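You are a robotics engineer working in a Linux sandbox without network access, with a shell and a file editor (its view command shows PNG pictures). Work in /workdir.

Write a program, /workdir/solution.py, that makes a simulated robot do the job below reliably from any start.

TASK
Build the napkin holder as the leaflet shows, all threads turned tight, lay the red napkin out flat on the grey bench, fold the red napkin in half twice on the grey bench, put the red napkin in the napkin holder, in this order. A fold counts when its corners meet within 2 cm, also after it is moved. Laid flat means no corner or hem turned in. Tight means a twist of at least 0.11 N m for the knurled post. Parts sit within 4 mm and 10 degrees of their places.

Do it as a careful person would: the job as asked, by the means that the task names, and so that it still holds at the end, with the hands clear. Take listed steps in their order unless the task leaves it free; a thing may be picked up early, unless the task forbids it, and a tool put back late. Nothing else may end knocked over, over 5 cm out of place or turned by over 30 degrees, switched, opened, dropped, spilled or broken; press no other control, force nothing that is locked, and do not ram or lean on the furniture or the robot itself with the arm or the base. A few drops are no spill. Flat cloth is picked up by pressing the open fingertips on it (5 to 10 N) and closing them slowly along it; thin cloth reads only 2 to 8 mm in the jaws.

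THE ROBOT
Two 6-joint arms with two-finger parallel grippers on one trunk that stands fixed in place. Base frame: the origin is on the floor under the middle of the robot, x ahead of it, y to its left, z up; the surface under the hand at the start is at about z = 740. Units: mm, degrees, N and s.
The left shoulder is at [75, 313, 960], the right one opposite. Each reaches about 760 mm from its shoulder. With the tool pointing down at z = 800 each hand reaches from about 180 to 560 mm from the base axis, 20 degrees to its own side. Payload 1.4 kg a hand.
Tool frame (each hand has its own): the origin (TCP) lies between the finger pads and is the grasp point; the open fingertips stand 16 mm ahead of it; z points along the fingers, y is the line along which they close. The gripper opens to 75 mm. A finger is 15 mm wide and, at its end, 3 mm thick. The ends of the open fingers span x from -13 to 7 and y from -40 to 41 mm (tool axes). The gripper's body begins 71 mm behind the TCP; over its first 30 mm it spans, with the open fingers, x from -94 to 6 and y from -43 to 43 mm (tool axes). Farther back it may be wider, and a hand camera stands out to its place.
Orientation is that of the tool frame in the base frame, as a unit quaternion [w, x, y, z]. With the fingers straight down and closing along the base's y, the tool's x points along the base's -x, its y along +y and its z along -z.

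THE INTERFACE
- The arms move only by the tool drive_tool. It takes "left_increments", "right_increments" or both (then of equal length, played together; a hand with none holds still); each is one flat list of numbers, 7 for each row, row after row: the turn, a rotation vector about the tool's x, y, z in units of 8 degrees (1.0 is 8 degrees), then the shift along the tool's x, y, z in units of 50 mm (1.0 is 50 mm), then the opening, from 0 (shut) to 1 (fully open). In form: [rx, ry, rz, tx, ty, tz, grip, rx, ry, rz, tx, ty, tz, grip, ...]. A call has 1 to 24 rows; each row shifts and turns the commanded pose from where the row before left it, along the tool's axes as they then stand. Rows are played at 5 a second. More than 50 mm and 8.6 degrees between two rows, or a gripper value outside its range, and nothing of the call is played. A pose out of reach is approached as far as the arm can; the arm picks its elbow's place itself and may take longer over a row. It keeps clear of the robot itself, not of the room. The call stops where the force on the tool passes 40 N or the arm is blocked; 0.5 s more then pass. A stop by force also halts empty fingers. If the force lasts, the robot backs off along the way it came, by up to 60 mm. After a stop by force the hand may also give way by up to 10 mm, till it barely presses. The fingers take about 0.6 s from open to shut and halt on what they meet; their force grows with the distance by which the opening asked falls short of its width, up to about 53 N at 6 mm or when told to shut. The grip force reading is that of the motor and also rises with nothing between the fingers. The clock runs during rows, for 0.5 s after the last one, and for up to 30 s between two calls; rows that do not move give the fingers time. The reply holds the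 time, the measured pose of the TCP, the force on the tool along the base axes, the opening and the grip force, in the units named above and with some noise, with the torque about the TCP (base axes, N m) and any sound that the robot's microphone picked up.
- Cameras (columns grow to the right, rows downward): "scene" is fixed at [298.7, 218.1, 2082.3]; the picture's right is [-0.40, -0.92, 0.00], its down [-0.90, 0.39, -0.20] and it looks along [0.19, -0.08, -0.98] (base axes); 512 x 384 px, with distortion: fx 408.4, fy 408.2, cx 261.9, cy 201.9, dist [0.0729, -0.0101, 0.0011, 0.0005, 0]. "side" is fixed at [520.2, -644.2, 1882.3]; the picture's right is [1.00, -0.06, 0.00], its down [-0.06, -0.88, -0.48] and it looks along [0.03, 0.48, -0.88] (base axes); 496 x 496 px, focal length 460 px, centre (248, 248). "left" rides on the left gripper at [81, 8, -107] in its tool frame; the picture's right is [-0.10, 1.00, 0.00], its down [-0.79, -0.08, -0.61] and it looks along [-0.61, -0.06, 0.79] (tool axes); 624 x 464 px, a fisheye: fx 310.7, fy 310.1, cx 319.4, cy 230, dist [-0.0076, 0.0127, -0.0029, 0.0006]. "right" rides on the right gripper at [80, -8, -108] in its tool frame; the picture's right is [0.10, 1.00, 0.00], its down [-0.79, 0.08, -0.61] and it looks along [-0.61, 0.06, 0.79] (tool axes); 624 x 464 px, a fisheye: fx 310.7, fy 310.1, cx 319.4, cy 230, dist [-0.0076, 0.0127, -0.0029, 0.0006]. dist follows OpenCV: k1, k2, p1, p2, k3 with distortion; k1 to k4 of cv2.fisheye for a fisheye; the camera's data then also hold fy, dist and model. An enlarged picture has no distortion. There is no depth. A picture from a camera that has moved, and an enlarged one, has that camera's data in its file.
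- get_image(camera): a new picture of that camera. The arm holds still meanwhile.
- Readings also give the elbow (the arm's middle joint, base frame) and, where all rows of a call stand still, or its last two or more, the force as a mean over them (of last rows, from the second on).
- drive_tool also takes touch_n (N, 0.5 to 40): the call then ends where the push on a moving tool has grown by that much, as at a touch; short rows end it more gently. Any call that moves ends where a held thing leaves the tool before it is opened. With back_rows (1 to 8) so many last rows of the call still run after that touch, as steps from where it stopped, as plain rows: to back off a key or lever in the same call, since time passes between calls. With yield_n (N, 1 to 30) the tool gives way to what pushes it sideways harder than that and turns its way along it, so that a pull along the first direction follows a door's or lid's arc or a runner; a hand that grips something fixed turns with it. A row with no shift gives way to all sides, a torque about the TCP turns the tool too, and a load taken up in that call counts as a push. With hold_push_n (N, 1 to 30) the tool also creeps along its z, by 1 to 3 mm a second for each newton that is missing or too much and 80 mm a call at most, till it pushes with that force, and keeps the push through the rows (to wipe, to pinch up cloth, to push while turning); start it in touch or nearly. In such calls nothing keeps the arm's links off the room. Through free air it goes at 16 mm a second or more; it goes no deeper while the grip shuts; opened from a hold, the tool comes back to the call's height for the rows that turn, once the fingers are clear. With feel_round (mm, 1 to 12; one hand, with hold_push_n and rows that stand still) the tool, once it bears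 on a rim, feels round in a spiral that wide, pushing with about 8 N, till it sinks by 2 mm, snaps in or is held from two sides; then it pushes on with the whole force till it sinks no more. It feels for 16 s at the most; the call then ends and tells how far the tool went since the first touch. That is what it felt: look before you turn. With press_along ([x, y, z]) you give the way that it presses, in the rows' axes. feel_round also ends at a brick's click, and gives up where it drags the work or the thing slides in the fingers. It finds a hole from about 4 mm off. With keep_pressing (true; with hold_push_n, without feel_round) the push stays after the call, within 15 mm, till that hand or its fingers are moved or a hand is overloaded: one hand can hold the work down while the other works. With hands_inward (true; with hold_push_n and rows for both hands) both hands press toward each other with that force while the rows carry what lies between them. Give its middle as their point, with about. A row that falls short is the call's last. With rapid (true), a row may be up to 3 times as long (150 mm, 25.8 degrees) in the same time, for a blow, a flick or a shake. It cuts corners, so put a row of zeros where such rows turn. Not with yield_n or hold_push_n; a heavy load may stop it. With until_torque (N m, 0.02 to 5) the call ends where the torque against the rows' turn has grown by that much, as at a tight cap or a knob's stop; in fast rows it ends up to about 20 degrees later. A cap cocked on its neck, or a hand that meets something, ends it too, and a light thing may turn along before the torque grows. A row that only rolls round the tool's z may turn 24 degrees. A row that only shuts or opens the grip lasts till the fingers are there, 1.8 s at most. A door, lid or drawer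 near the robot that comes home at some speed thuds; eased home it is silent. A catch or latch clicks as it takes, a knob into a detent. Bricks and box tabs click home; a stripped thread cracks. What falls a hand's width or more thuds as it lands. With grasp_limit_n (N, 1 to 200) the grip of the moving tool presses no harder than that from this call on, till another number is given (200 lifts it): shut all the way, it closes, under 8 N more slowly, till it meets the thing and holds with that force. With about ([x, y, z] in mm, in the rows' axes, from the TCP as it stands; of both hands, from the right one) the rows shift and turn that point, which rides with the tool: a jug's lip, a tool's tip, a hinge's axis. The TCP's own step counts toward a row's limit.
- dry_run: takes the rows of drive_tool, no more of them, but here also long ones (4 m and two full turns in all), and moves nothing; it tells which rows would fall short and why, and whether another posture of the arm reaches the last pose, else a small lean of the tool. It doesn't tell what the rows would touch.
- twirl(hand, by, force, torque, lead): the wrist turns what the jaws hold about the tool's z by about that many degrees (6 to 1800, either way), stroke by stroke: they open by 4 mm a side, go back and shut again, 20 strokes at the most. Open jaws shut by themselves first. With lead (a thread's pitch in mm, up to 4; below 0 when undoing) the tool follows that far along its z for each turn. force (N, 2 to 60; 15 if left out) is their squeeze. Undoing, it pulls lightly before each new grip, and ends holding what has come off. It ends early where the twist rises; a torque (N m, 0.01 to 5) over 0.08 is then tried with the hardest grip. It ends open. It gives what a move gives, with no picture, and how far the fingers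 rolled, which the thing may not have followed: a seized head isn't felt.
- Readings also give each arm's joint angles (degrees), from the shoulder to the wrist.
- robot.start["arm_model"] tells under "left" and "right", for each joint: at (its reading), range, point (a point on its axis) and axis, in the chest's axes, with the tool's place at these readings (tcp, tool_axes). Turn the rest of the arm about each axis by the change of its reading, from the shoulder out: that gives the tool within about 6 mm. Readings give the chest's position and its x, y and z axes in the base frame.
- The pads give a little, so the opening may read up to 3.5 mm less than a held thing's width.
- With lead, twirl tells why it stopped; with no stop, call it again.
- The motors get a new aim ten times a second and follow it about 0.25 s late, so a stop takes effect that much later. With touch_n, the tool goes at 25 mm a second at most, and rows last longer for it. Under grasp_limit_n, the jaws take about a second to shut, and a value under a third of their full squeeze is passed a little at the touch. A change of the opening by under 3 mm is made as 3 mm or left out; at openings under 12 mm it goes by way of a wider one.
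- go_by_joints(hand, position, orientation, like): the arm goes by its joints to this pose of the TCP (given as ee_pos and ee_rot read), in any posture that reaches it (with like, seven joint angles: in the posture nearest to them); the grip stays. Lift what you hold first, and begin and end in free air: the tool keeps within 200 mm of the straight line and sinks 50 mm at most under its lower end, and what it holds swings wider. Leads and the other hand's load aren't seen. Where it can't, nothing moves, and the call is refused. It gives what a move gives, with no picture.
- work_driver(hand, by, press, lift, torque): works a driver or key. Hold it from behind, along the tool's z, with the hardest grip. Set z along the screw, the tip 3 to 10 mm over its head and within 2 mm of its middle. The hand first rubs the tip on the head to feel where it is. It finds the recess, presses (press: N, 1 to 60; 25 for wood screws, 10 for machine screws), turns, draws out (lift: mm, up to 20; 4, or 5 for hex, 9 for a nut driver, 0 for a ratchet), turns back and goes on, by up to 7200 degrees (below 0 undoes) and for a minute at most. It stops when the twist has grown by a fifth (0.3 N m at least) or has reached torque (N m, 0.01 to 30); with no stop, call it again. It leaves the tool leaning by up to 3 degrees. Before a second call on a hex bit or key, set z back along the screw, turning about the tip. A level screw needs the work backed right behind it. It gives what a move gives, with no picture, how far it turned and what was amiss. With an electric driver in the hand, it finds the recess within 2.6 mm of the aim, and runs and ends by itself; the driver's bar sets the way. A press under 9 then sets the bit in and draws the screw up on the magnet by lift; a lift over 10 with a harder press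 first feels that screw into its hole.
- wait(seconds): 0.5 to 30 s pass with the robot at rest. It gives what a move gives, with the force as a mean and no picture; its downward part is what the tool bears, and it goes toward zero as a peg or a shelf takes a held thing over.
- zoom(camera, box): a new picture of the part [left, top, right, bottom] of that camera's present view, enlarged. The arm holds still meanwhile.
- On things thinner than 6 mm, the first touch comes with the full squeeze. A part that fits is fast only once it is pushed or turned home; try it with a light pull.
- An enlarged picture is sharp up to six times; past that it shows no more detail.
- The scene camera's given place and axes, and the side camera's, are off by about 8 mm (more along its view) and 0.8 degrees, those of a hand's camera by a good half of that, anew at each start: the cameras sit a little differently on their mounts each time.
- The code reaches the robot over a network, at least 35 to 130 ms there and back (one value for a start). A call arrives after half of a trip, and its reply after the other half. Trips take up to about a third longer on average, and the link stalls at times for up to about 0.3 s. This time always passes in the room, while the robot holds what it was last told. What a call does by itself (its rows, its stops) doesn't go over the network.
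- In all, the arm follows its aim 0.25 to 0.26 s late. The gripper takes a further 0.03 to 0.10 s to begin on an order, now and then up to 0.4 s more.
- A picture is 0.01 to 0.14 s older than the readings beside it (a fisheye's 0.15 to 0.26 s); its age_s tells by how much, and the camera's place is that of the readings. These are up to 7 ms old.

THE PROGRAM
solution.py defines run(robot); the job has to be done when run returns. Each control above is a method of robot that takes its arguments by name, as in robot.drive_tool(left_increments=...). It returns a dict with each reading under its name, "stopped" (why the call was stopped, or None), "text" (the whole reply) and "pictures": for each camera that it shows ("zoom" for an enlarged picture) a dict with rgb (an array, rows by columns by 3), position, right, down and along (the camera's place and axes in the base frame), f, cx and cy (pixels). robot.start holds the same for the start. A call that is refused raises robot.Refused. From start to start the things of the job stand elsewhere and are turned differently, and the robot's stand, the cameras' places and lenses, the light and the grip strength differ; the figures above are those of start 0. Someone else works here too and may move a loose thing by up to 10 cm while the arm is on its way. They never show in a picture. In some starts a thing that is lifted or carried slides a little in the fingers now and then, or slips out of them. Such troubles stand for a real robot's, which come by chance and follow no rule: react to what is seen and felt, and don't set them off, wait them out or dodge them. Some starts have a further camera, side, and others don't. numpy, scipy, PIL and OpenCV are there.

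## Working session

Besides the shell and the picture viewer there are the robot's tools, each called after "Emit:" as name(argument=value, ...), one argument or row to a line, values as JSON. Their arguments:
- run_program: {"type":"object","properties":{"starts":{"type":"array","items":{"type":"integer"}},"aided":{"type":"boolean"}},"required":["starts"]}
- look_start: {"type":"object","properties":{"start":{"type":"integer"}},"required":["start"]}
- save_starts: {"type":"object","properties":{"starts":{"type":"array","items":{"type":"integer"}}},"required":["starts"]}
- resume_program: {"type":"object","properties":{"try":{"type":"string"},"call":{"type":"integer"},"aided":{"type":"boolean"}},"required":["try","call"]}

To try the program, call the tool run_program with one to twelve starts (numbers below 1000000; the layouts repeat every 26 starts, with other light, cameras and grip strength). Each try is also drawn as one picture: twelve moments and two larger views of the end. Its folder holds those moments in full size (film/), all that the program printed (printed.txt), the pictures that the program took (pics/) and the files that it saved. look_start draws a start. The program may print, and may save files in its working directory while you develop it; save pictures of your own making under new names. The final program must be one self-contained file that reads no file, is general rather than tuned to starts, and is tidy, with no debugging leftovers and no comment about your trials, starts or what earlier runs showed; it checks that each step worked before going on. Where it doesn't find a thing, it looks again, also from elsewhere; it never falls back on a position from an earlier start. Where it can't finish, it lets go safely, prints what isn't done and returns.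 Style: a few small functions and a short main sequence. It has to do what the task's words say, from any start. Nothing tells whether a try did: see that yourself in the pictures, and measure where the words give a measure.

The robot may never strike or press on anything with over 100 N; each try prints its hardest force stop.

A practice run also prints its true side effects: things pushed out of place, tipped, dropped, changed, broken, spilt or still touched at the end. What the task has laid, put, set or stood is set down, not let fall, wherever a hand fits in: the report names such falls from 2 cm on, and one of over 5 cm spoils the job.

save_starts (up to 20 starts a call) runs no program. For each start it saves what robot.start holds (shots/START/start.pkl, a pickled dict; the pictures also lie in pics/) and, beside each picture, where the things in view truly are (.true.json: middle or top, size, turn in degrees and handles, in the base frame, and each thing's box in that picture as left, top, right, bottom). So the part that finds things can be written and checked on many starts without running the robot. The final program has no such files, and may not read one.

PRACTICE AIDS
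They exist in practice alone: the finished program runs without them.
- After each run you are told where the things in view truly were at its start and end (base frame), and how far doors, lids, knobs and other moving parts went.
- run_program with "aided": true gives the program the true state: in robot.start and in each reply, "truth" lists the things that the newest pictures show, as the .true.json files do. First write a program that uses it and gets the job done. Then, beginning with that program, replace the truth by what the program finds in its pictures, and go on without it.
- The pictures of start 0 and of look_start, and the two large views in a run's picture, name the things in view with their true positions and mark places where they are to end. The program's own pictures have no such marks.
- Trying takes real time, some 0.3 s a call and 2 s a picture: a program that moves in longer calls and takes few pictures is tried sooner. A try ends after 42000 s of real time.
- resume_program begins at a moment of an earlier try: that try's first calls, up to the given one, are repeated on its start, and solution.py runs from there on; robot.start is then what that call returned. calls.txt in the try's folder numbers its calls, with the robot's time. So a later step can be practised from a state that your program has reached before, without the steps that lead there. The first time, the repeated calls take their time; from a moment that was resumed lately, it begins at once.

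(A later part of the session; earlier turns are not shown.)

```bash
cd /workdir && grep -n "^def \|^class \|^[A-Z_, ]* = " src/f_assemble.py src/e_parts.py src/a_geometry.py src/a_vision.py src/a_zshapes.py | cut -c1-170
```

```text
src/f_assemble.py:5:LOOK_BACK = 70.0
src/f_assemble.py:6:RUN_IN = (0.0, 12.0, 30.0, LOOK_BACK)
src/f_assemble.py:7:MEETING_PLACES = box((340, 410), (-50, 30, 110), (870, 920))
src/f_assemble.py:8:ALL_ATTITUDES = attitudes(range(0, 106, 15))
src/f_assemble.py:9:SCREW_SQUEEZE, TIGHT = 36.0, 0.19  # N, and N m
src/f_assemble.py:12:def backed(tools, by):
src/f_assemble.py:16:def seat_margins(room, part, grips):
src/f_assemble.py:25:def seating_grips(room, part):
src/f_assemble.py:34:def gaps_beside(kind, grasp, width, numbers):
src/f_assemble.py:42:def plan_meeting(room, giver, part, grasp, width, numbers, merits):
src/f_assemble.py:74:def pick_margins(room, hand, part, without=()):
src/f_assemble.py:90:def choose_pick(room, hand, part, wanted):
src/f_assemble.py:110:def run_in(hand, tool, opening):
src/f_assemble.py:118:def close_on(room, hand, part, number, opening):
src/f_assemble.py:129:def lift_out(room, hand, part, in_stands):
src/f_assemble.py:150:def swung(rail, view):
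src/f_assemble.py:171:def check_grasp(room, hand):
src/f_assemble.py:190:def grounded(room, part, view):
src/f_assemble.py:197:def look_closely(room, part, view):
src/f_assemble.py:207:def take(room, hand, part, number, opening):
src/f_assemble.py:218:def pick_up(room, part):
src/f_assemble.py:239:def first_to_take(room, part):
src/f_assemble.py:250:def release(room, hand, spare=10.0):
src/f_assemble.py:256:def put_down(room, hand):
src/f_assemble.py:279:def pass_on(room, part):
src/f_assemble.py:309:def sight_holder(room, view, hiding=(), reaches=NEAR_SEARCH):
src/f_assemble.py:322:def watch(room, part, seat):
src/f_assemble.py:335:def sight_seat(room, part):
src/f_assemble.py:360:def held_well(hand):
src/f_assemble.py:366:def over_seat(room, part):
src/f_assemble.py:386:def hover(room, part, seat, height):
src/f_assemble.py:395:def probes(kind):
src/f_assemble.py:403:def push_in(room, part, seat, depth):
src/f_assemble.py:427:def stands_in(room, part):
src/f_assemble.py:436:def strokes(hand, seat):
src/f_assemble.py:444:def screw_on(room, part, seat):
src/f_assemble.py:474:def click_in(room, part, seat):
src/f_assemble.py:493:def slot_in(room, part, seat):
src/f_assemble.py:505:LANE = 435.0
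src/f_assemble.py:508:def workable(room, holder, spare):
src/f_assemble.py:524:def lane(room, holder):
src/f_assemble.py:529:def dragged(holder, point, by):
src/f_assemble.py:536:def plan_drag(room):
src/f_assemble.py:556:def drag_holder(room):
src/f_assemble.py:574:def fit_step(room, part):
src/f_assemble.py:596:def find_again(room, part):
src/f_assemble.py:607:def persist(room, what, step, recover, most=10):
src/f_assemble.py:626:def build_holder(room):
src/e_parts.py:5:def grips_along(place, width, spins=(0,), leans=(0,), depth=4.0):
src/e_parts.py:11:class Kind:
src/e_parts.py:27:def post_kind():
src/e_parts.py:39:def rail_wire():
src/e_parts.py:45:WIRE = rail_wire()
src/e_parts.py:48:def rail_kind():
src/e_parts.py:58:def plate_kind():
src/e_parts.py:68:POST, RAIL, PLATE = post_kind(), rail_kind(), plate_kind()
src/e_parts.py:71:class Part:
src/e_parts.py:86:def list_parts(room):
src/e_parts.py:97:def shaded(plan, view, balls):
src/e_parts.py:107:def bench_plan(room, view, z, cell):
src/e_parts.py:117:def disc(radius):
src/e_parts.py:121:def heap_blocks(plan, mask, height):
src/e_parts.py:132:def find_clutter(room):
src/e_parts.py:146:def template(kind, lying, ray, cell):
src/e_parts.py:158:def likeness(room, plan, look):
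src/e_parts.py:168:def spots(room, part, view):
src/e_parts.py:189:def bedded(room, kind, where):
src/e_parts.py:204:def screens(room, view, camera, but):
src/e_parts.py:213:def outskirts(part, margin):
src/e_parts.py:217:def enlarge(room, view, part, margin):
src/e_parts.py:221:def match(room, part, near, mm, degrees, axes=np.eye(4)):
src/e_parts.py:242:def measure(room, part, view, mm, degrees, axes=np.eye(4), least=0.62):
src/e_parts.py:251:def sight_board(room, view):
src/e_parts.py:260:def right_way_up(view, plate):
src/e_parts.py:266:def spot(room, part, view, whole):
src/e_parts.py:281:def search(room, part):
src/e_parts.py:304:def place_holder(room, seen):
src/e_parts.py:311:def place_board(room, board):
src/e_parts.py:318:def relocate(room):
src/a_geometry.py:16:BENCH_Z = 740.0
src/a_geometry.py:17:X, Y, Z = np.eye(3)
src/a_geometry.py:18:DOWN = np.diag([-1.0, 1.0, -1.0, 1.0])
src/a_geometry.py:21:class Failed(Exception):
src/a_geometry.py:25:class Mishap(Failed):
src/a_geometry.py:29:def require(good, otherwise):
src/a_geometry.py:34:def unit(v):
src/a_geometry.py:39:def norm(v):
src/a_geometry.py:43:def wrap(degrees):
src/a_geometry.py:47:def heading(v):
src/a_geometry.py:51:def pose(position=(0, 0, 0), rotation=None):
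src/a_geometry.py:59:def shift(x=0.0, y=0.0, z=0.0):
src/a_geometry.py:63:def turn(axis, degrees):
src/a_geometry.py:67:def twist(v):
src/a_geometry.py:72:def untwist(t):
src/a_geometry.py:76:def inv(t):
src/a_geometry.py:80:def carry(t, points):
src/a_geometry.py:84:def at(t):
src/a_geometry.py:88:def moved(t, by):
src/a_geometry.py:92:def blend(a, b, share):
src/a_geometry.py:97:def apart(a, b):
src/a_geometry.py:103:def flat_pose(x, y, yaw, z=BENCH_Z):
src/a_geometry.py:107:def frame(position, z_axis, y_hint):
src/a_geometry.py:116:JOINT_LOW = np.array([-148.0, -88, 2, -88, 2, -118])
src/a_geometry.py:117:JOINT_HIGH = np.array([173.0, 118, 175, 88, 178, 118])
src/a_geometry.py:118:UPPER_ARM, FOREARM, FOREARM_CRANK = 264.0, 252.24, 13.76
src/a_geometry.py:119:WRIST_DROP, WRIST_IN_TOOL = 74.0, np.array([-44.0, 0.0, -166.3])
src/a_geometry.py:122:def shoulder(side):
src/a_geometry.py:126:def swivel(axis, degrees):
src/a_geometry.py:132:def arm_frames(side, q):
src/a_geometry.py:142:def forward(side, q):
src/a_geometry.py:146:def inverse(side, tools):
src/a_geometry.py:167:def joint_slack(q):
src/a_geometry.py:177:class View:
src/a_geometry.py:233:def sample(image, pixels):
src/a_vision.py:5:class Solid:
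src/a_vision.py:28:def box(x, y, z):
src/a_vision.py:32:def rod(a, b, radius, sides=20):
src/a_vision.py:40:def tone(view, look):
src/a_vision.py:49:class Unknown:
src/a_vision.py:62:def resolve(chain):
src/a_vision.py:69:class Sight:
src/a_vision.py:137:LOOKS = ("wood", "metal", "dark", "teal")
src/a_vision.py:140:def fit(sights, unknowns, reaches):
src/a_vision.py:164:def trace(sights, name):
src/a_zshapes.py:5:FINGERTIPS = np.array([0.0, 0.0, 16.0])
src/a_zshapes.py:6:FINGER_TIP = np.array([[6.0, 0.3, 16], [-5.7, 0.3, 16], [6.0, 2.8, 16], [-5.7, 2.8, 16], [6.55, 0.3, 12.1], [6.55, 3.2, 12.1],
src/a_zshapes.py:8:FINGER_ROOT = np.r_[FINGER_TIP[-3:], [[6.7, 5.1, -53], [6.7, 24.8, -53], [-52.4, 5.1, -44.1]]]
src/a_zshapes.py:11:def gripper(width, look=None):
src/a_zshapes.py:17:BENCH_SIZE = np.array([790.0, 1190.0])
src/a_zshapes.py:18:HOLDER_HALF, HOLDER_TOP = 142.0, 12.0
src/a_zshapes.py:19:BOARD_HALF, BOARD_TOP = np.array([75.0, 150.0]), 9.0
src/a_zshapes.py:20:SOCKET_X, SOCKET_Y, SOCKET_TOP = 131.0, 81.0, 25.0
src/a_zshapes.py:21:STUD_X, STUD_Y, STUD_TOP = 60.0, 131.0, 22.0
src/a_zshapes.py:22:SLOT_Y, SLOT_TOP = -130.5, 25.0
src/a_zshapes.py:24:HOLDER = ([Solid(box((-HOLDER_HALF, HOLDER_HALF), (-HOLDER_HALF, HOLDER_HALF), (4, HOLDER_TOP)), "wood", hides=False),
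src/a_zshapes.py:28:STUDS = [Solid(np.r_[rod((x, STUD_Y, HOLDER_TOP), (x, STUD_Y, STUD_TOP - 1), 3), rod((x, STUD_Y, STUD_TOP - 1), (x, STUD_Y, STUD_TOP), 2)], "metal")
src/a_zshapes.py:30:RIMS = [Solid(rod((x, y, SOCKET_TOP - 0.3), (x, y, SOCKET_TOP), 6.8), "metal") for x in (-SOCKET_X, SOCKET_X) for y in (-SOCKET_Y, SOCKET_Y)]
src/a_zshapes.py:31:BOARD = [Solid(box((-BOARD_HALF[0], BOARD_HALF[0]), (-BOARD_HALF[1], BOARD_HALF[1]), (0, BOARD_TOP)), "wood", hides=False)]
src/a_zshapes.py:36:class Block:
src/a_zshapes.py:48:def capsule(a, b, radius):
src/a_zshapes.py:54:def hand_balls(width):
```

```bash
cd /workdir && sed -n 108,117p src/f_assemble.py; sed -n 250,255p src/f_assemble.py; sed -n 309,321p src/f_assemble.py; sed -n 425,435p src/f_assemble.py; sed -n 503,640p src/f_assemble.py; sed -n 39,57p src/e_parts.py; sed -n 71,145p src/e_parts.py; sed -n 300,326p src/e_parts.py; sed -n 1,35p src/a_geometry.py
```

```text
def run_in(hand, tool, opening):
    """Go the last of the way to a grip along the fingers."""
    hand.go(backed(tool, 28), opening=opening)
    hand.settle(backed(tool, 28), 1.5, 3)
    hand.go(hand.aim @ shift(z=26), 9)
    hand.settle(tool, 0.8, 4)


def release(room, hand, spare=10.0):
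    hand.part = None
    hand.jaws(hand.width + spare, grasp_limit_n=200)
    hand.go(backed(hand.aim, 45))


def sight_holder(room, view, hiding=(), reaches=NEAR_SEARCH):
    """The holder's pose as a hand's camera sees it, and that sight."""
    camera, holder = [view.tool, view.hand.mount], Unknown(room.holder, (reaches[0] / 3,) * 2 + (2,), (0.5, 0.5, reaches[0] / 10))
    hiding = own_hand(view, camera) + [([holder, p.seat], p.kind.solids) for p in room.parts if p.fast] + list(hiding)
    sight = Sight(view, camera, [holder], HOLDER, hiding)
    share = fit([sight], [holder], reaches)
    trace(sight, f"holder {share:.2f}")
    if share < 0.55:
        raise Mishap("the holder is not where it was")
    place_holder(room, holder.value)
    return holder, sight




def stands_in(room, part):
    """Whether the foot of the held part is seen in its seat, and not beside it."""
    seat = sight_seat(room, part)
    ends = box((0,), np.array((-0.5, 0.5)) * np.ptp(part.kind.points[:, 1]), (0,))
    off = carry(inv(seat) @ part.pose, ends) - ends
    print("   stands", off.ravel())
    return norm(off[:, :2]).max() < 6


# ---------------------------------------------------------------- building the holder

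LANE = 435.0


def workable(room, holder, spare):
    """Whether the right hand reaches all the empty seats of the holder at this pose, with some mm to spare."""
    hand = room.rig.right
    holder = moved(holder, spare * unit((at(holder) - shoulder(hand.side)) * [1, 1, 0]))
    for part in room.parts:
        if part.kind is POST and not part.fast:
            if len(strokes(hand, holder @ part.seat)) < 8:
                return False
        elif not part.fast:
            tools = ((holder @ part.seat @ part.kind.turns)[:, None] @ part.kind.grips[:part.kind.last]).reshape(-1, 4, 4)
            good = (np.minimum(hand.slack(tools), hand.slack(moved(tools, 45 * Z))) > 3) & (tools[:, 2, 2] < -0.7)
            if not np.any(good & (trunk_gap(hand, tools, hand_balls(16)) > 5)):
                return False
    return True


def lane(room, holder):
    """The width of bench that is left for the napkin between the holder and the board."""
    return carry(inv(room.bench) @ room.board, BOARD[0].points)[:, 1].min() - carry(inv(room.bench) @ holder, HOLDER[0].points)[:, 1].max()


def dragged(holder, point, by):
    """Where the holder ends when one point of it is dragged."""
    lever = point - at(holder)
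    swing = np.degrees(np.cross(lever, by)[2] / (lever[:2] @ lever[:2] + 170 ** 2))
    return pose(point + by) @ turn(Z, swing) @ pose(-point) @ holder


def plan_drag(room):
    """The socket grip, in the holder's frame, and the shortest drag that bring the holder within reach and make room for the napkin."""
    hand = room.rig.right
    sockets = box((-SOCKET_X, SOCKET_X), (-SOCKET_Y, SOCKET_Y), (HOLDER_TOP + 4,))
    for width, far, way, socket in itertools.product((LANE + 20, LANE - 20, 0), range(20, 181, 15), (180, 160, 200, 140, 220, 120, 240, 100, 260, 80, 280, 0), sockets):
        by = far * turn(Z, way)[:3, 0]
        holder = dragged(room.holder, carry(room.holder, socket), by)
        rim = carry(holder, box(*[np.linspace(-HOLDER_HALF, HOLDER_HALF, 5)] * 2, (8,)))
        free = within(rim, room.bench, BENCH_SIZE / 2 + 25).all() and all(block.distance(rim).min() > -10 for block in room.heap)
        if free and lane(room, holder) > width and workable(room, holder, 22):
            tools = pose(carry(room.holder, socket)) @ attitudes((0, 15)) @ shift(z=-16)
            slack = np.min([hand.slack(t) for t in (tools, backed(tools, LOOK_BACK), moved(tools, by), moved(backed(tools, 45), by))], 0)
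            tools = tools[slack > 4]
            tools = tools[room.clearance(hand, tools, 32, other=False) > 1] if len(tools) else tools
            if len(tools):
                inward = unit(at(room.holder) - carry(room.holder, socket))
                return inv(room.holder) @ tools[np.argmax(-tools[:, :3, 0] @ inward - 10 * tools[:, 2, 2])], by
    raise Failed("the holder cannot be brought within reach")


def drag_holder(room):
    """Pull the holder along by one of its sockets."""
    hand = room.rig.right
    grip, by = plan_drag(room)
    print("   drag", at(grip), by)
    travel(room, hand, backed(room.holder @ grip, LOOK_BACK), 50)
    tool = sight_holder(room, hand.picture())[0].value @ grip
    run_in(hand, tool, 32)
    if 11 < hand.jaws(0) < 20:
        for goal in hand.line(moved(hand.pose, by), 20, hand.pose) + [moved(hand.pose, by)]:
            hand.go(hand.corrected(goal, 0.9, 70), 12)
        place_holder(room, dragged(room.holder, carry(tool, (0, 0, 16)), (at(hand.pose) - at(tool)) * [1, 1, 0]))
        hand.go(hand.pose)
    release(room, hand, 16)
    hand.go(backed(hand.aim, 30), opening=50)
    sight_holder(room, hand.picture(), reaches=WIDE_SEARCH)


def fit_step(room, part):
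    """Take the next step with a part, from whichever hand has it."""
    left, right = room.rig.hands
    if not workable(room, room.holder, -4 if right.part or left.part else 4):
        if right.part:
            put_down(room, right)
        drag_holder(room)
    elif not left.part and not right.part:
        pick_up(room, first_to_take(room, part))
    elif part not in (left.part, right.part):
        put_down(room, left if left.part else right)
    elif left.part:
        pass_on(room, part)
    elif not held_well(right):
        put_down(room, right)
    else:
        room.rig.heard = ""
        part.fast = {POST: screw_on, RAIL: click_in, PLATE: slot_in}[part.kind](room, part, over_seat(room, part))
        place_holder(room, room.holder)
    return part.fast


def find_again(room, part):
    """Look anew at the bench and at the part; a held one that gives trouble is laid down, to be taken afresh."""
    relocate(room)
    for hand in room.rig.hands:
        if hand.part and check_grasp(room, hand) and room.mishaps % 3:
            return
        if hand.part:
            return put_down(room, hand)
    search(room, part)


def persist(room, what, step, recover, most=10):
    """Take steps till one tells that the thing is done; after a mishap, recover first."""
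    room.mishaps, amiss = 0, False
    for _ in range(3 * most):
        try:
            if amiss:
                recover()
            amiss = False
            if step():
                return
        except Mishap as mishap:
            print(f"Trying again: {mishap}.")
            room.mishaps, amiss = room.mishaps + 1, True
        if room.mishaps > most:
            break
        checkpoint(room, what)
    raise Failed(f"I could not {what}")


def build_holder(room):
    """Fit the parts in the leaflet's order."""
    list_parts(room)
    for part in room.parts[:2]:
        persist(room, "find both posts", lambda: search(room, part) or True, lambda: relocate(room), 3)
    if lane(room, room.holder) < LANE:
        persist(room, "make room", lambda: drag_holder(room) or True, lambda: relocate(room))
    for part in room.parts:
        persist(room, f"fit a {part.kind.name}", lambda: fit_step(room, part), lambda: find_again(room, part))
def rail_wire():
    bend = np.radians(np.linspace(0, 90, 5))
    half = np.r_[[[0, SOCKET_Y, 0]], np.c_[0 * bend, SOCKET_Y - 14 + 14 * np.cos(bend), 42 + 14 * np.sin(bend)]]
    return np.r_[half, half[::-1] * [1, -1, 1]]


WIRE = rail_wire()


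def rail_kind():
    solids = [Solid(rod(a, b, 2.9, 10), "dark") for a, b in zip(WIRE, WIRE[1:])]
    hulls = [(shift(z=56), (0, 76, 0), 3)] + [(shift(y=y, z=27), (0, 0, 24), 3) for y in (-SOCKET_Y, SOCKET_Y)]
    grips = [g for y in (-52, 52) for g in grips_along(shift(y=y, z=56), 6, (0, 20, -20, 40, -40), (0, 20, -20, 35, -35, 50, -50))]
    grips += [g for y in (-52, 52, -62, 62, -26, 26, 0) for g in grips_along(shift(y=y, z=56), 6, (90, -90, 70, -70, 110, -110), (0, 20, -20, 35, -35), 13)]
    last = grips_along(shift(z=56), 6, (0, 7, -7, 14, -14), (0, 15, -15, 30, -30, 42, -42))
    rests = [shift(z=3) @ turn(Y, 90) @ shift(z=-28)]
    return Kind("rail", solids, hulls, grips, last, (0, 180), rests, SOCKET_TOP - HOLDER_TOP)


class Part:
    """One part: where it is, its seat in the holder's frame, and its stand, if it has one, in the board's."""

    def __init__(self, kind, seat, stand=None):
        self.kind, self.seat, self.stand, self.balls = kind, seat, stand, kind.balls
        self.pose, self.fast, self.on_board = None, False, stand is not None

    def blocks(self):
        return [Block(self.pose @ centre, half, radius) for centre, half, radius in self.kind.hulls]

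    @property
    def middle(self):
        return carry(self.pose, self.kind.middle)


def list_parts(room):
    """The parts in the leaflet's order; rails and plate stand in their places on the board."""
    posts = [Part(POST, shift(x, STUD_Y, HOLDER_TOP)) for x in (-STUD_X, STUD_X)]
    rails = [Part(RAIL, shift(s * SOCKET_X, 0, HOLDER_TOP), shift(35 * s, 59, BOARD_TOP)) for s in (1, -1)]
    plate = Part(PLATE, shift(0, SLOT_Y, HOLDER_TOP) @ turn(Z, 90), shift(0, -128, BOARD_TOP) @ turn(Z, 90))
    room.parts = posts + rails + [plate]
    place_board(room, room.board)


# ---------------------------------------------------------------- finding the parts and what else is on the bench

def shaded(plan, view, balls):
    """The cells of a plan that balls hide from the camera."""
    mask, camera = np.zeros(plan.seen.shape, np.uint8), at(view.pose)
    for ball in balls[balls[:, 2] < camera[2] - 30]:
        scale = (plan.points[0, 0, 2] - camera[2]) / (ball[2] - camera[2])
        row, column = plan.cells(camera + (ball[:3] - camera) * scale)
        cv2.circle(mask, (int(column), int(row)), int((ball[3] * 1.15 + 3) * scale / plan.cell), 1, -1)
    return mask > 0


def bench_plan(room, view, z, cell):
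    """A plan of the bench top, in which what the arms hide counts as unseen."""
    corners = carry(room.bench, box(*np.outer(BENCH_SIZE / 2, (-1, 1)), (0,)))
    shown = view.on_level(box((0, view.size[0] - 1), (0, view.size[1] - 1), (0,))[:, :2], z) if view.hand is None else corners
    plan = Plan(view, z, np.maximum(corners.min(0), shown.min(0)), np.minimum(corners.max(0), shown.max(0)), cell)
    arms = np.concatenate([arm_balls(hand, hand.pose) for hand in room.rig.hands if hand is not view.hand])
    plan.seen &= within(plan.points, room.bench, BENCH_SIZE / 2 - 4) & ~shaded(plan, view, arms)
    return plan


def disc(radius):
    return cv2.getStructuringElement(cv2.MORPH_ELLIPSE, (2 * int(radius) + 1,) * 2)


def heap_blocks(plan, mask, height):
    """Boxes round the large patches of a mask."""
    mask = cv2.morphologyEx(cv2.morphologyEx(np.uint8(mask), cv2.MORPH_CLOSE, disc(16 / plan.cell)), cv2.MORPH_OPEN, disc(20 / plan.cell))
    blocks = []
    for contour in cv2.findContours(mask, cv2.RETR_EXTERNAL, cv2.CHAIN_APPROX_SIMPLE)[0]:
        if cv2.contourArea(contour) * plan.cell ** 2 > 6000:
            middle, size, angle = cv2.minAreaRect(np.float32(plan.place(contour[:, 0, ::-1])))
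            blocks.append(Block(flat_pose(*middle, angle), (*(np.array(size) / 2 - 25), height - 30), 30))
    return blocks


def find_clutter(room):
    """Note the napkin's heap and whatever else stands on the bench as obstacles."""
    plan = bench_plan(room, room.rig.overview(), BENCH_Z, 5.0)
    room.grey = np.median(plan.logs[plan.seen], 0)
    red, yellow, light = bench_colours(plan, room.bench)
    rough = ndimage.maximum_filter(light, 3) - ndimage.minimum_filter(light, 3)
    free = ndimage.binary_erosion(plan.seen, iterations=4) & ~within(plan.points, room.holder, HOLDER_HALF + 15)
    free &= ~within(plan.points, room.board, BOARD_HALF + 15)
    napkin, teal = free & (red > 0.3) & (red > 1.8 * yellow), free & (red < -0.2)
    others = free & ((np.hypot(red, yellow) > 0.2) | (rough > 0.22)) & ~ndimage.binary_dilation(napkin | teal, iterations=5)
    room.heap = heap_blocks(plan, napkin, 34)
    room.clutter = heap_blocks(plan, teal, 90) + heap_blocks(plan, others, 280)


    part.pose = last
    raise Mishap(f"a {part.kind.name} is nowhere to be seen")


def place_holder(room, seen):
    room.holder = flat_pose(*at(seen)[:2], heading(seen[:3, 0]))
    for part in room.parts:
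        if part.fast:
            part.pose = room.holder @ part.seat


def place_board(room, board):
    room.board = board
    for part in room.parts:
        if part.on_board:
            part.pose = board @ part.stand


def relocate(room):
    """Look anew at the whole bench, where things may have been moved."""
    holder, board = find_boards(room)
    if np.any(np.array(apart(holder, room.holder)) > (8, 2)):
        place_holder(room, holder)
    if np.any(np.array(apart(board, room.board)) > (8, 2.5)):
        place_board(room, board)
    park(room, *room.rig.hands)
    find_clutter(room)
"""Build the napkin holder, spread the red napkin, fold it twice and lay it in the holder."""
import collections
import contextlib
import functools
import itertools

import cv2
import numpy as np
from scipy import ndimage
from scipy.optimize import least_squares
from scipy.spatial.transform import Rotation

# ---------------------------------------------------------------- geometry
# Poses are 4 x 4 matrices in the base frame; lengths are in mm, angles in degrees.

BENCH_Z = 740.0
X, Y, Z = np.eye(3)
DOWN = np.diag([-1.0, 1.0, -1.0, 1.0])


class Failed(Exception):
    """A step did not work."""


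class Mishap(Failed):
    """A step went amiss, and may be tried again."""


def require(good, otherwise):
    if not good:
        raise Mishap(otherwise)


def unit(v):
    v = np.asarray(v, float)
```

```bash
cd /workdir && cat dev/built.py dev/stowmap.py; cat tests/batch2.py; cat build.py; cat dev/util.py | head -40
```

```text
from util import *
import glob,re
BUILT={4:('052',464),2:('052',459),13:('052',575),0:('052',519),20:('053',463),1:('053',576),3:('053',849),5:('053',507),6:('053',549),9:('050',498),10:('054',470),12:('054',478),17:('054',527),22:('054',558),23:('055',605),25:('055',568),15:('056',430),11:('057',477),7:('057',486),8:('058',581),14:('058',984),19:('058',589),16:('058',553),21:('058',492),24:('058',490)}
def built(i):
    r,n=BUILT[i]; room=ck(f'{r}_start{i}',n); room.mishaps=0; room.chance=np.random.default_rng(0); return room
def floor_map(room,k=0.35):
    pts=np.dstack(np.meshgrid(np.arange(100,950,1/k),np.arange(-760,720,1/k),[745.],indexing='ij'))
    im=np.full(pts.shape,255,np.uint8); im[within(pts,room.bench,BENCH_SIZE/2)]=200
    im[within(pts,room.holder,HOLDER_HALF)]=(220,170,90); im[within(pts,room.board,BOARD_HALF)]=(200,150,70)
    for b in room.heap: im[b.distance(pts)<0]=(220,90,90)
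    for b in room.clutter: im[b.distance(pts)<0]=(60,160,160) if b.half[2]<100 else (90,90,200)
    for x in (270,640): im[int((x-100)*k)]=0
    return im
if __name__=='__main__':
    ims=[];lab=[]
    for i in sorted(BUILT):
        try: ims.append(floor_map(built(i),0.25)); lab.append(str(i))
        except Exception as e: print(i,repr(e))
    mont(ims,'/workdir/a.png',5,1,lab)
from built import *
import lib,time
lib.print=lambda *a,**k:None
room=built(9); room.heap=[]; room.clutter=[]; room.board=flat_pose(500,450,0)
for p in room.parts: p.kind = {'post': POST, 'rail': RAIL}.get(p.kind.name, PLATE); p.balls = p.kind.balls
t0=time.time()
for x in (380,440,500):
  for y in (-130,-190,-250,-310,-370):
    out=[]
    pin=[Pinch(np.array([340.,110+s*84]),-X[:2],opening=30) for s in (1,-1)]
    for q in (0,90,-90):
      for yaw in range(-75,31,15):
        place_holder(room,flat_pose(x,y,yaw+q)); d=Scoop(room,[[p] for p in pin],X[:2],room.holder@turn(Z,-q)@shift(-72,0,14),STOW_PULL).plan(); out.append(f'{d.cost:2.0f}' if d.grips else ' .')
      out.append('|')
    print(x,y,*out)
print(time.time()-t0)
BITES = {'A': ((-8, 30), (-2, 26), (4, 20), (8, 14), (10, 0), (10, 0), (10, 0)),
         'B': ((-8, 30), (-3, 22), (2, 14), (6, 0), (6, 0), (6, 0)),
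         'C': ((-8, 30), (2, 28), (12, 24), (18, 14), (20, 0), (20, 0), (20, 0))}
def state(room, frame, fresh=True):
    if fresh: room.rig.robot.get_image(camera='scene')
    tc = tcs(room); p = carry(inv(frame), tc)
    return f'{pair_gaps(tc)[-1]:3d} x' + ' '.join('%4.0f' % v for v in p[:, 0]) + ' y' + ' '.join('%4.0f' % v for v in p[:, 1]) + ' z' + ' '.join('%3.0f' % v for v in p[:, 2])
def edge_view(room, h, name):
    v = h.picture(); z = room.rig.zoom(v, carry(h.pose, box((0, -25), (-45, 45), (-25, 45)))); keep(z, name)
cur = {}
def watch_pinch(rig, name):
    if cur.get('O') and name == 'shut': edge_view(cur['room'], cur['O'], tag[0] + name)
def watch_hang(d): pass
def watch_down(d): pass
def go(room, c, d, name):
    tag[0] = name; cur['room'] = room; cur['O'] = next((h for h, g in d.grips.items() if g[1].brim), None); require(d.grips, 'no grips ' + name); mark(c, d)
    print('ST', name, 'from', state(room, d.start, False), round(d.cost))
    try: d.play(c)
    finally: cur['O'] = None
    c = look(room, name); print('ST', name, 'laid', state(room, d.end, False)); c.view.end = d.end; keep(c.view, name); return c
def cycle(room, c, story, k):
    room.mishaps = 0
    d = plan_first_fold(room, c); c = go(room, c, d, f'f1_{k}'); story.append(f'f1{pair_gaps(c.tc)[:2]}')
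    if pair_gaps(c.tc)[1] > 35: return
    s, opened = plan_turn(room, c, d.end[:2, 0]); s.play(c)
    c = look(room, f't_{k}'); story.append(f't{pair_gaps(c.tc)[:2]}')
    d = plan_second_fold(room, middle_pinches(c, opened, (10, 14))); c = go(room, c, d, f'f2_{k}'); story.append(f'f2:{pair_gaps(c.tc)[-1]}')
    for j in range(4):
        if pair_gaps(c.tc)[-1] > 40 or _tm.time() - room.rig.robot.t0 > 3000: return
        opened = d.end[:2, 1] * next(g[0] for g in d.grips.values() if g[1].brim); name = 'ABC'[(start_no() + k + j) % 3]; Scoop.bite = BITES[name]
        e = fold_drape(room, crease_pinches(c, d.end[:2, 0], opened), Scoop)
        try: c = go(room, c, e, f's{j}{name}_{k}'); d = e; story.append(f'{name}{pair_gaps(c.tc)[-1]}')
        except Mishap as m:
            let_go(room.rig, dict.fromkeys(room.rig.hands, 42), 40); c = look(room, f'm{j}_{k}'); story.append(f'{name}[{str(m)[:9]}]{pair_gaps(c.tc)[-1]}')
@guard
def run(robot):
    room = unbuilt(robot); story = []; neat = False; smooth = 0
    try:
        for k in range(40):
            try:
                c = look(room, f'r{k}'); story.append(f'{c.open * 100:.0f}'); tag[0] = f'r{k}'
                flat = is_flat(c)
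                if _tm.time() - robot.t0 > (2600 if flat else 2400): return
                if flat:
                    story.append('FLAT'); neat = False; smooth = 0; cycle(room, c, story, k); continue
                s = plan_smoothing(room, c) if smooth and c.share > 0.7 else None
                if s: smooth -= 1; story.append('S'); mark(c, s) if 0 else None; s.play(c); continue
                d = plan_spread(room, c, not neat or c.share > 0.8); mark(c, d); neat = d.pull is HEM_PULL; smooth = 2 * neat
                story.append(('N' if neat else 'r') + '*' * (len(d.grips) == 1)); d.play(c)
            except Mishap as e:
                print(e); story.append(f'[{str(e)[:16]}]'); room.mishaps += 1
                let_go(room.rig, dict.fromkeys(room.rig.hands, 42), 30)
    finally: say(' '.join(story))
"""build.py [test.py]: concatenate src/*.py (+ dev tail + test) into solution.py"""
import sys,glob
src=''.join(open(f).read() for f in sorted(glob.glob('/workdir/src/*.py')))
open('/workdir/dev/lib.py','w').write(src)
if len(sys.argv)>1:
    src+=open('/workdir/dev/devtail.py').read()+'\n'+''.join(open(f).read()+'\n' for f in sys.argv[1:])
compile(src,'solution.py','exec')
open('/workdir/solution.py','w').write(src)
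import json,pickle,sys
sys.path.insert(0,'/workdir/dev')
from lib import *
from PIL import Image
from mont import mont
np.set_printoptions(precision=2,suppress=True,linewidth=170)
def loadpic(path):
    d=json.load(open(path.replace('.png','.json'))); d['rgb']=np.array(Image.open(path).convert('RGB')); return View(d)
def calls(run):
    f=open(f'/workdir/runs/{run}/calls.pkl','rb'); out=[]
    while True:
        try: out.append(pickle.load(f))
        except EOFError: return out
def save(p,rgb): Image.fromarray(rgb).save(p)
def shot(i): return pickle.load(open(f'/workdir/shots/{i}/start.pkl','rb'))
def truth(i): return json.load(open(f'/workdir/shots/{i}/pics/000_scene.true.json'))['things']
def readpose(r,h):
    w,x,y,z=r[h+'_ee_rot']; return pose(r[h+'_ee_pos'],Rotation.from_quat([x,y,z,w]).as_matrix())
def draw(sights,scale=1,crop=False):
    v=sights[0].view; im=cv2.resize(v.rgb,None,fx=scale,fy=scale,interpolation=cv2.INTER_CUBIC); U=[]
    for s in sights:
        p=s.contour(4.0)[0]; U.append(v.pixels(p))
        for u in v.pixels(p): cv2.circle(im,tuple(int(a*16) for a in (u+.5)*scale-.5),12,(255,0,255),-1,cv2.LINE_AA,4)
        if hasattr(s,'rays'):
            ok=np.abs(s.misses())<2.5*s.noise
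            for u,o in zip(v.pixels(s.rays),ok): cv2.circle(im,tuple(int(a*16) for a in (u+.5)*scale-.5),12,(0,255,0) if o else (255,0,0),-1,cv2.LINE_AA,4)
    if crop and len(np.concatenate(U)):
        U=np.concatenate(U)*scale; a=np.maximum(U.min(0)-25,0).astype(int); b=(U.max(0)+25).astype(int); im=im[a[1]:b[1],a[0]:b[0]]
    return im
def handviews(run):
    """(hand, view, last reading) for each hand picture"""
    out=[];last=None
    for n,a,r in calls(run):
        if 'left_ee_pos' in r: last=r
        if n=='get_image' and a['camera'] in('left','right'): out.append((a['camera'],View(r['pictures'][a['camera']]),last))
    return out
def sildist(solids,T,rays):
    d=[(rays@s.placed(T).outline()[2].T).max(1) for s in solids if s.look]
    return np.min(d,0)
def refine_shape(P,sigma,groups,iters=3):
```

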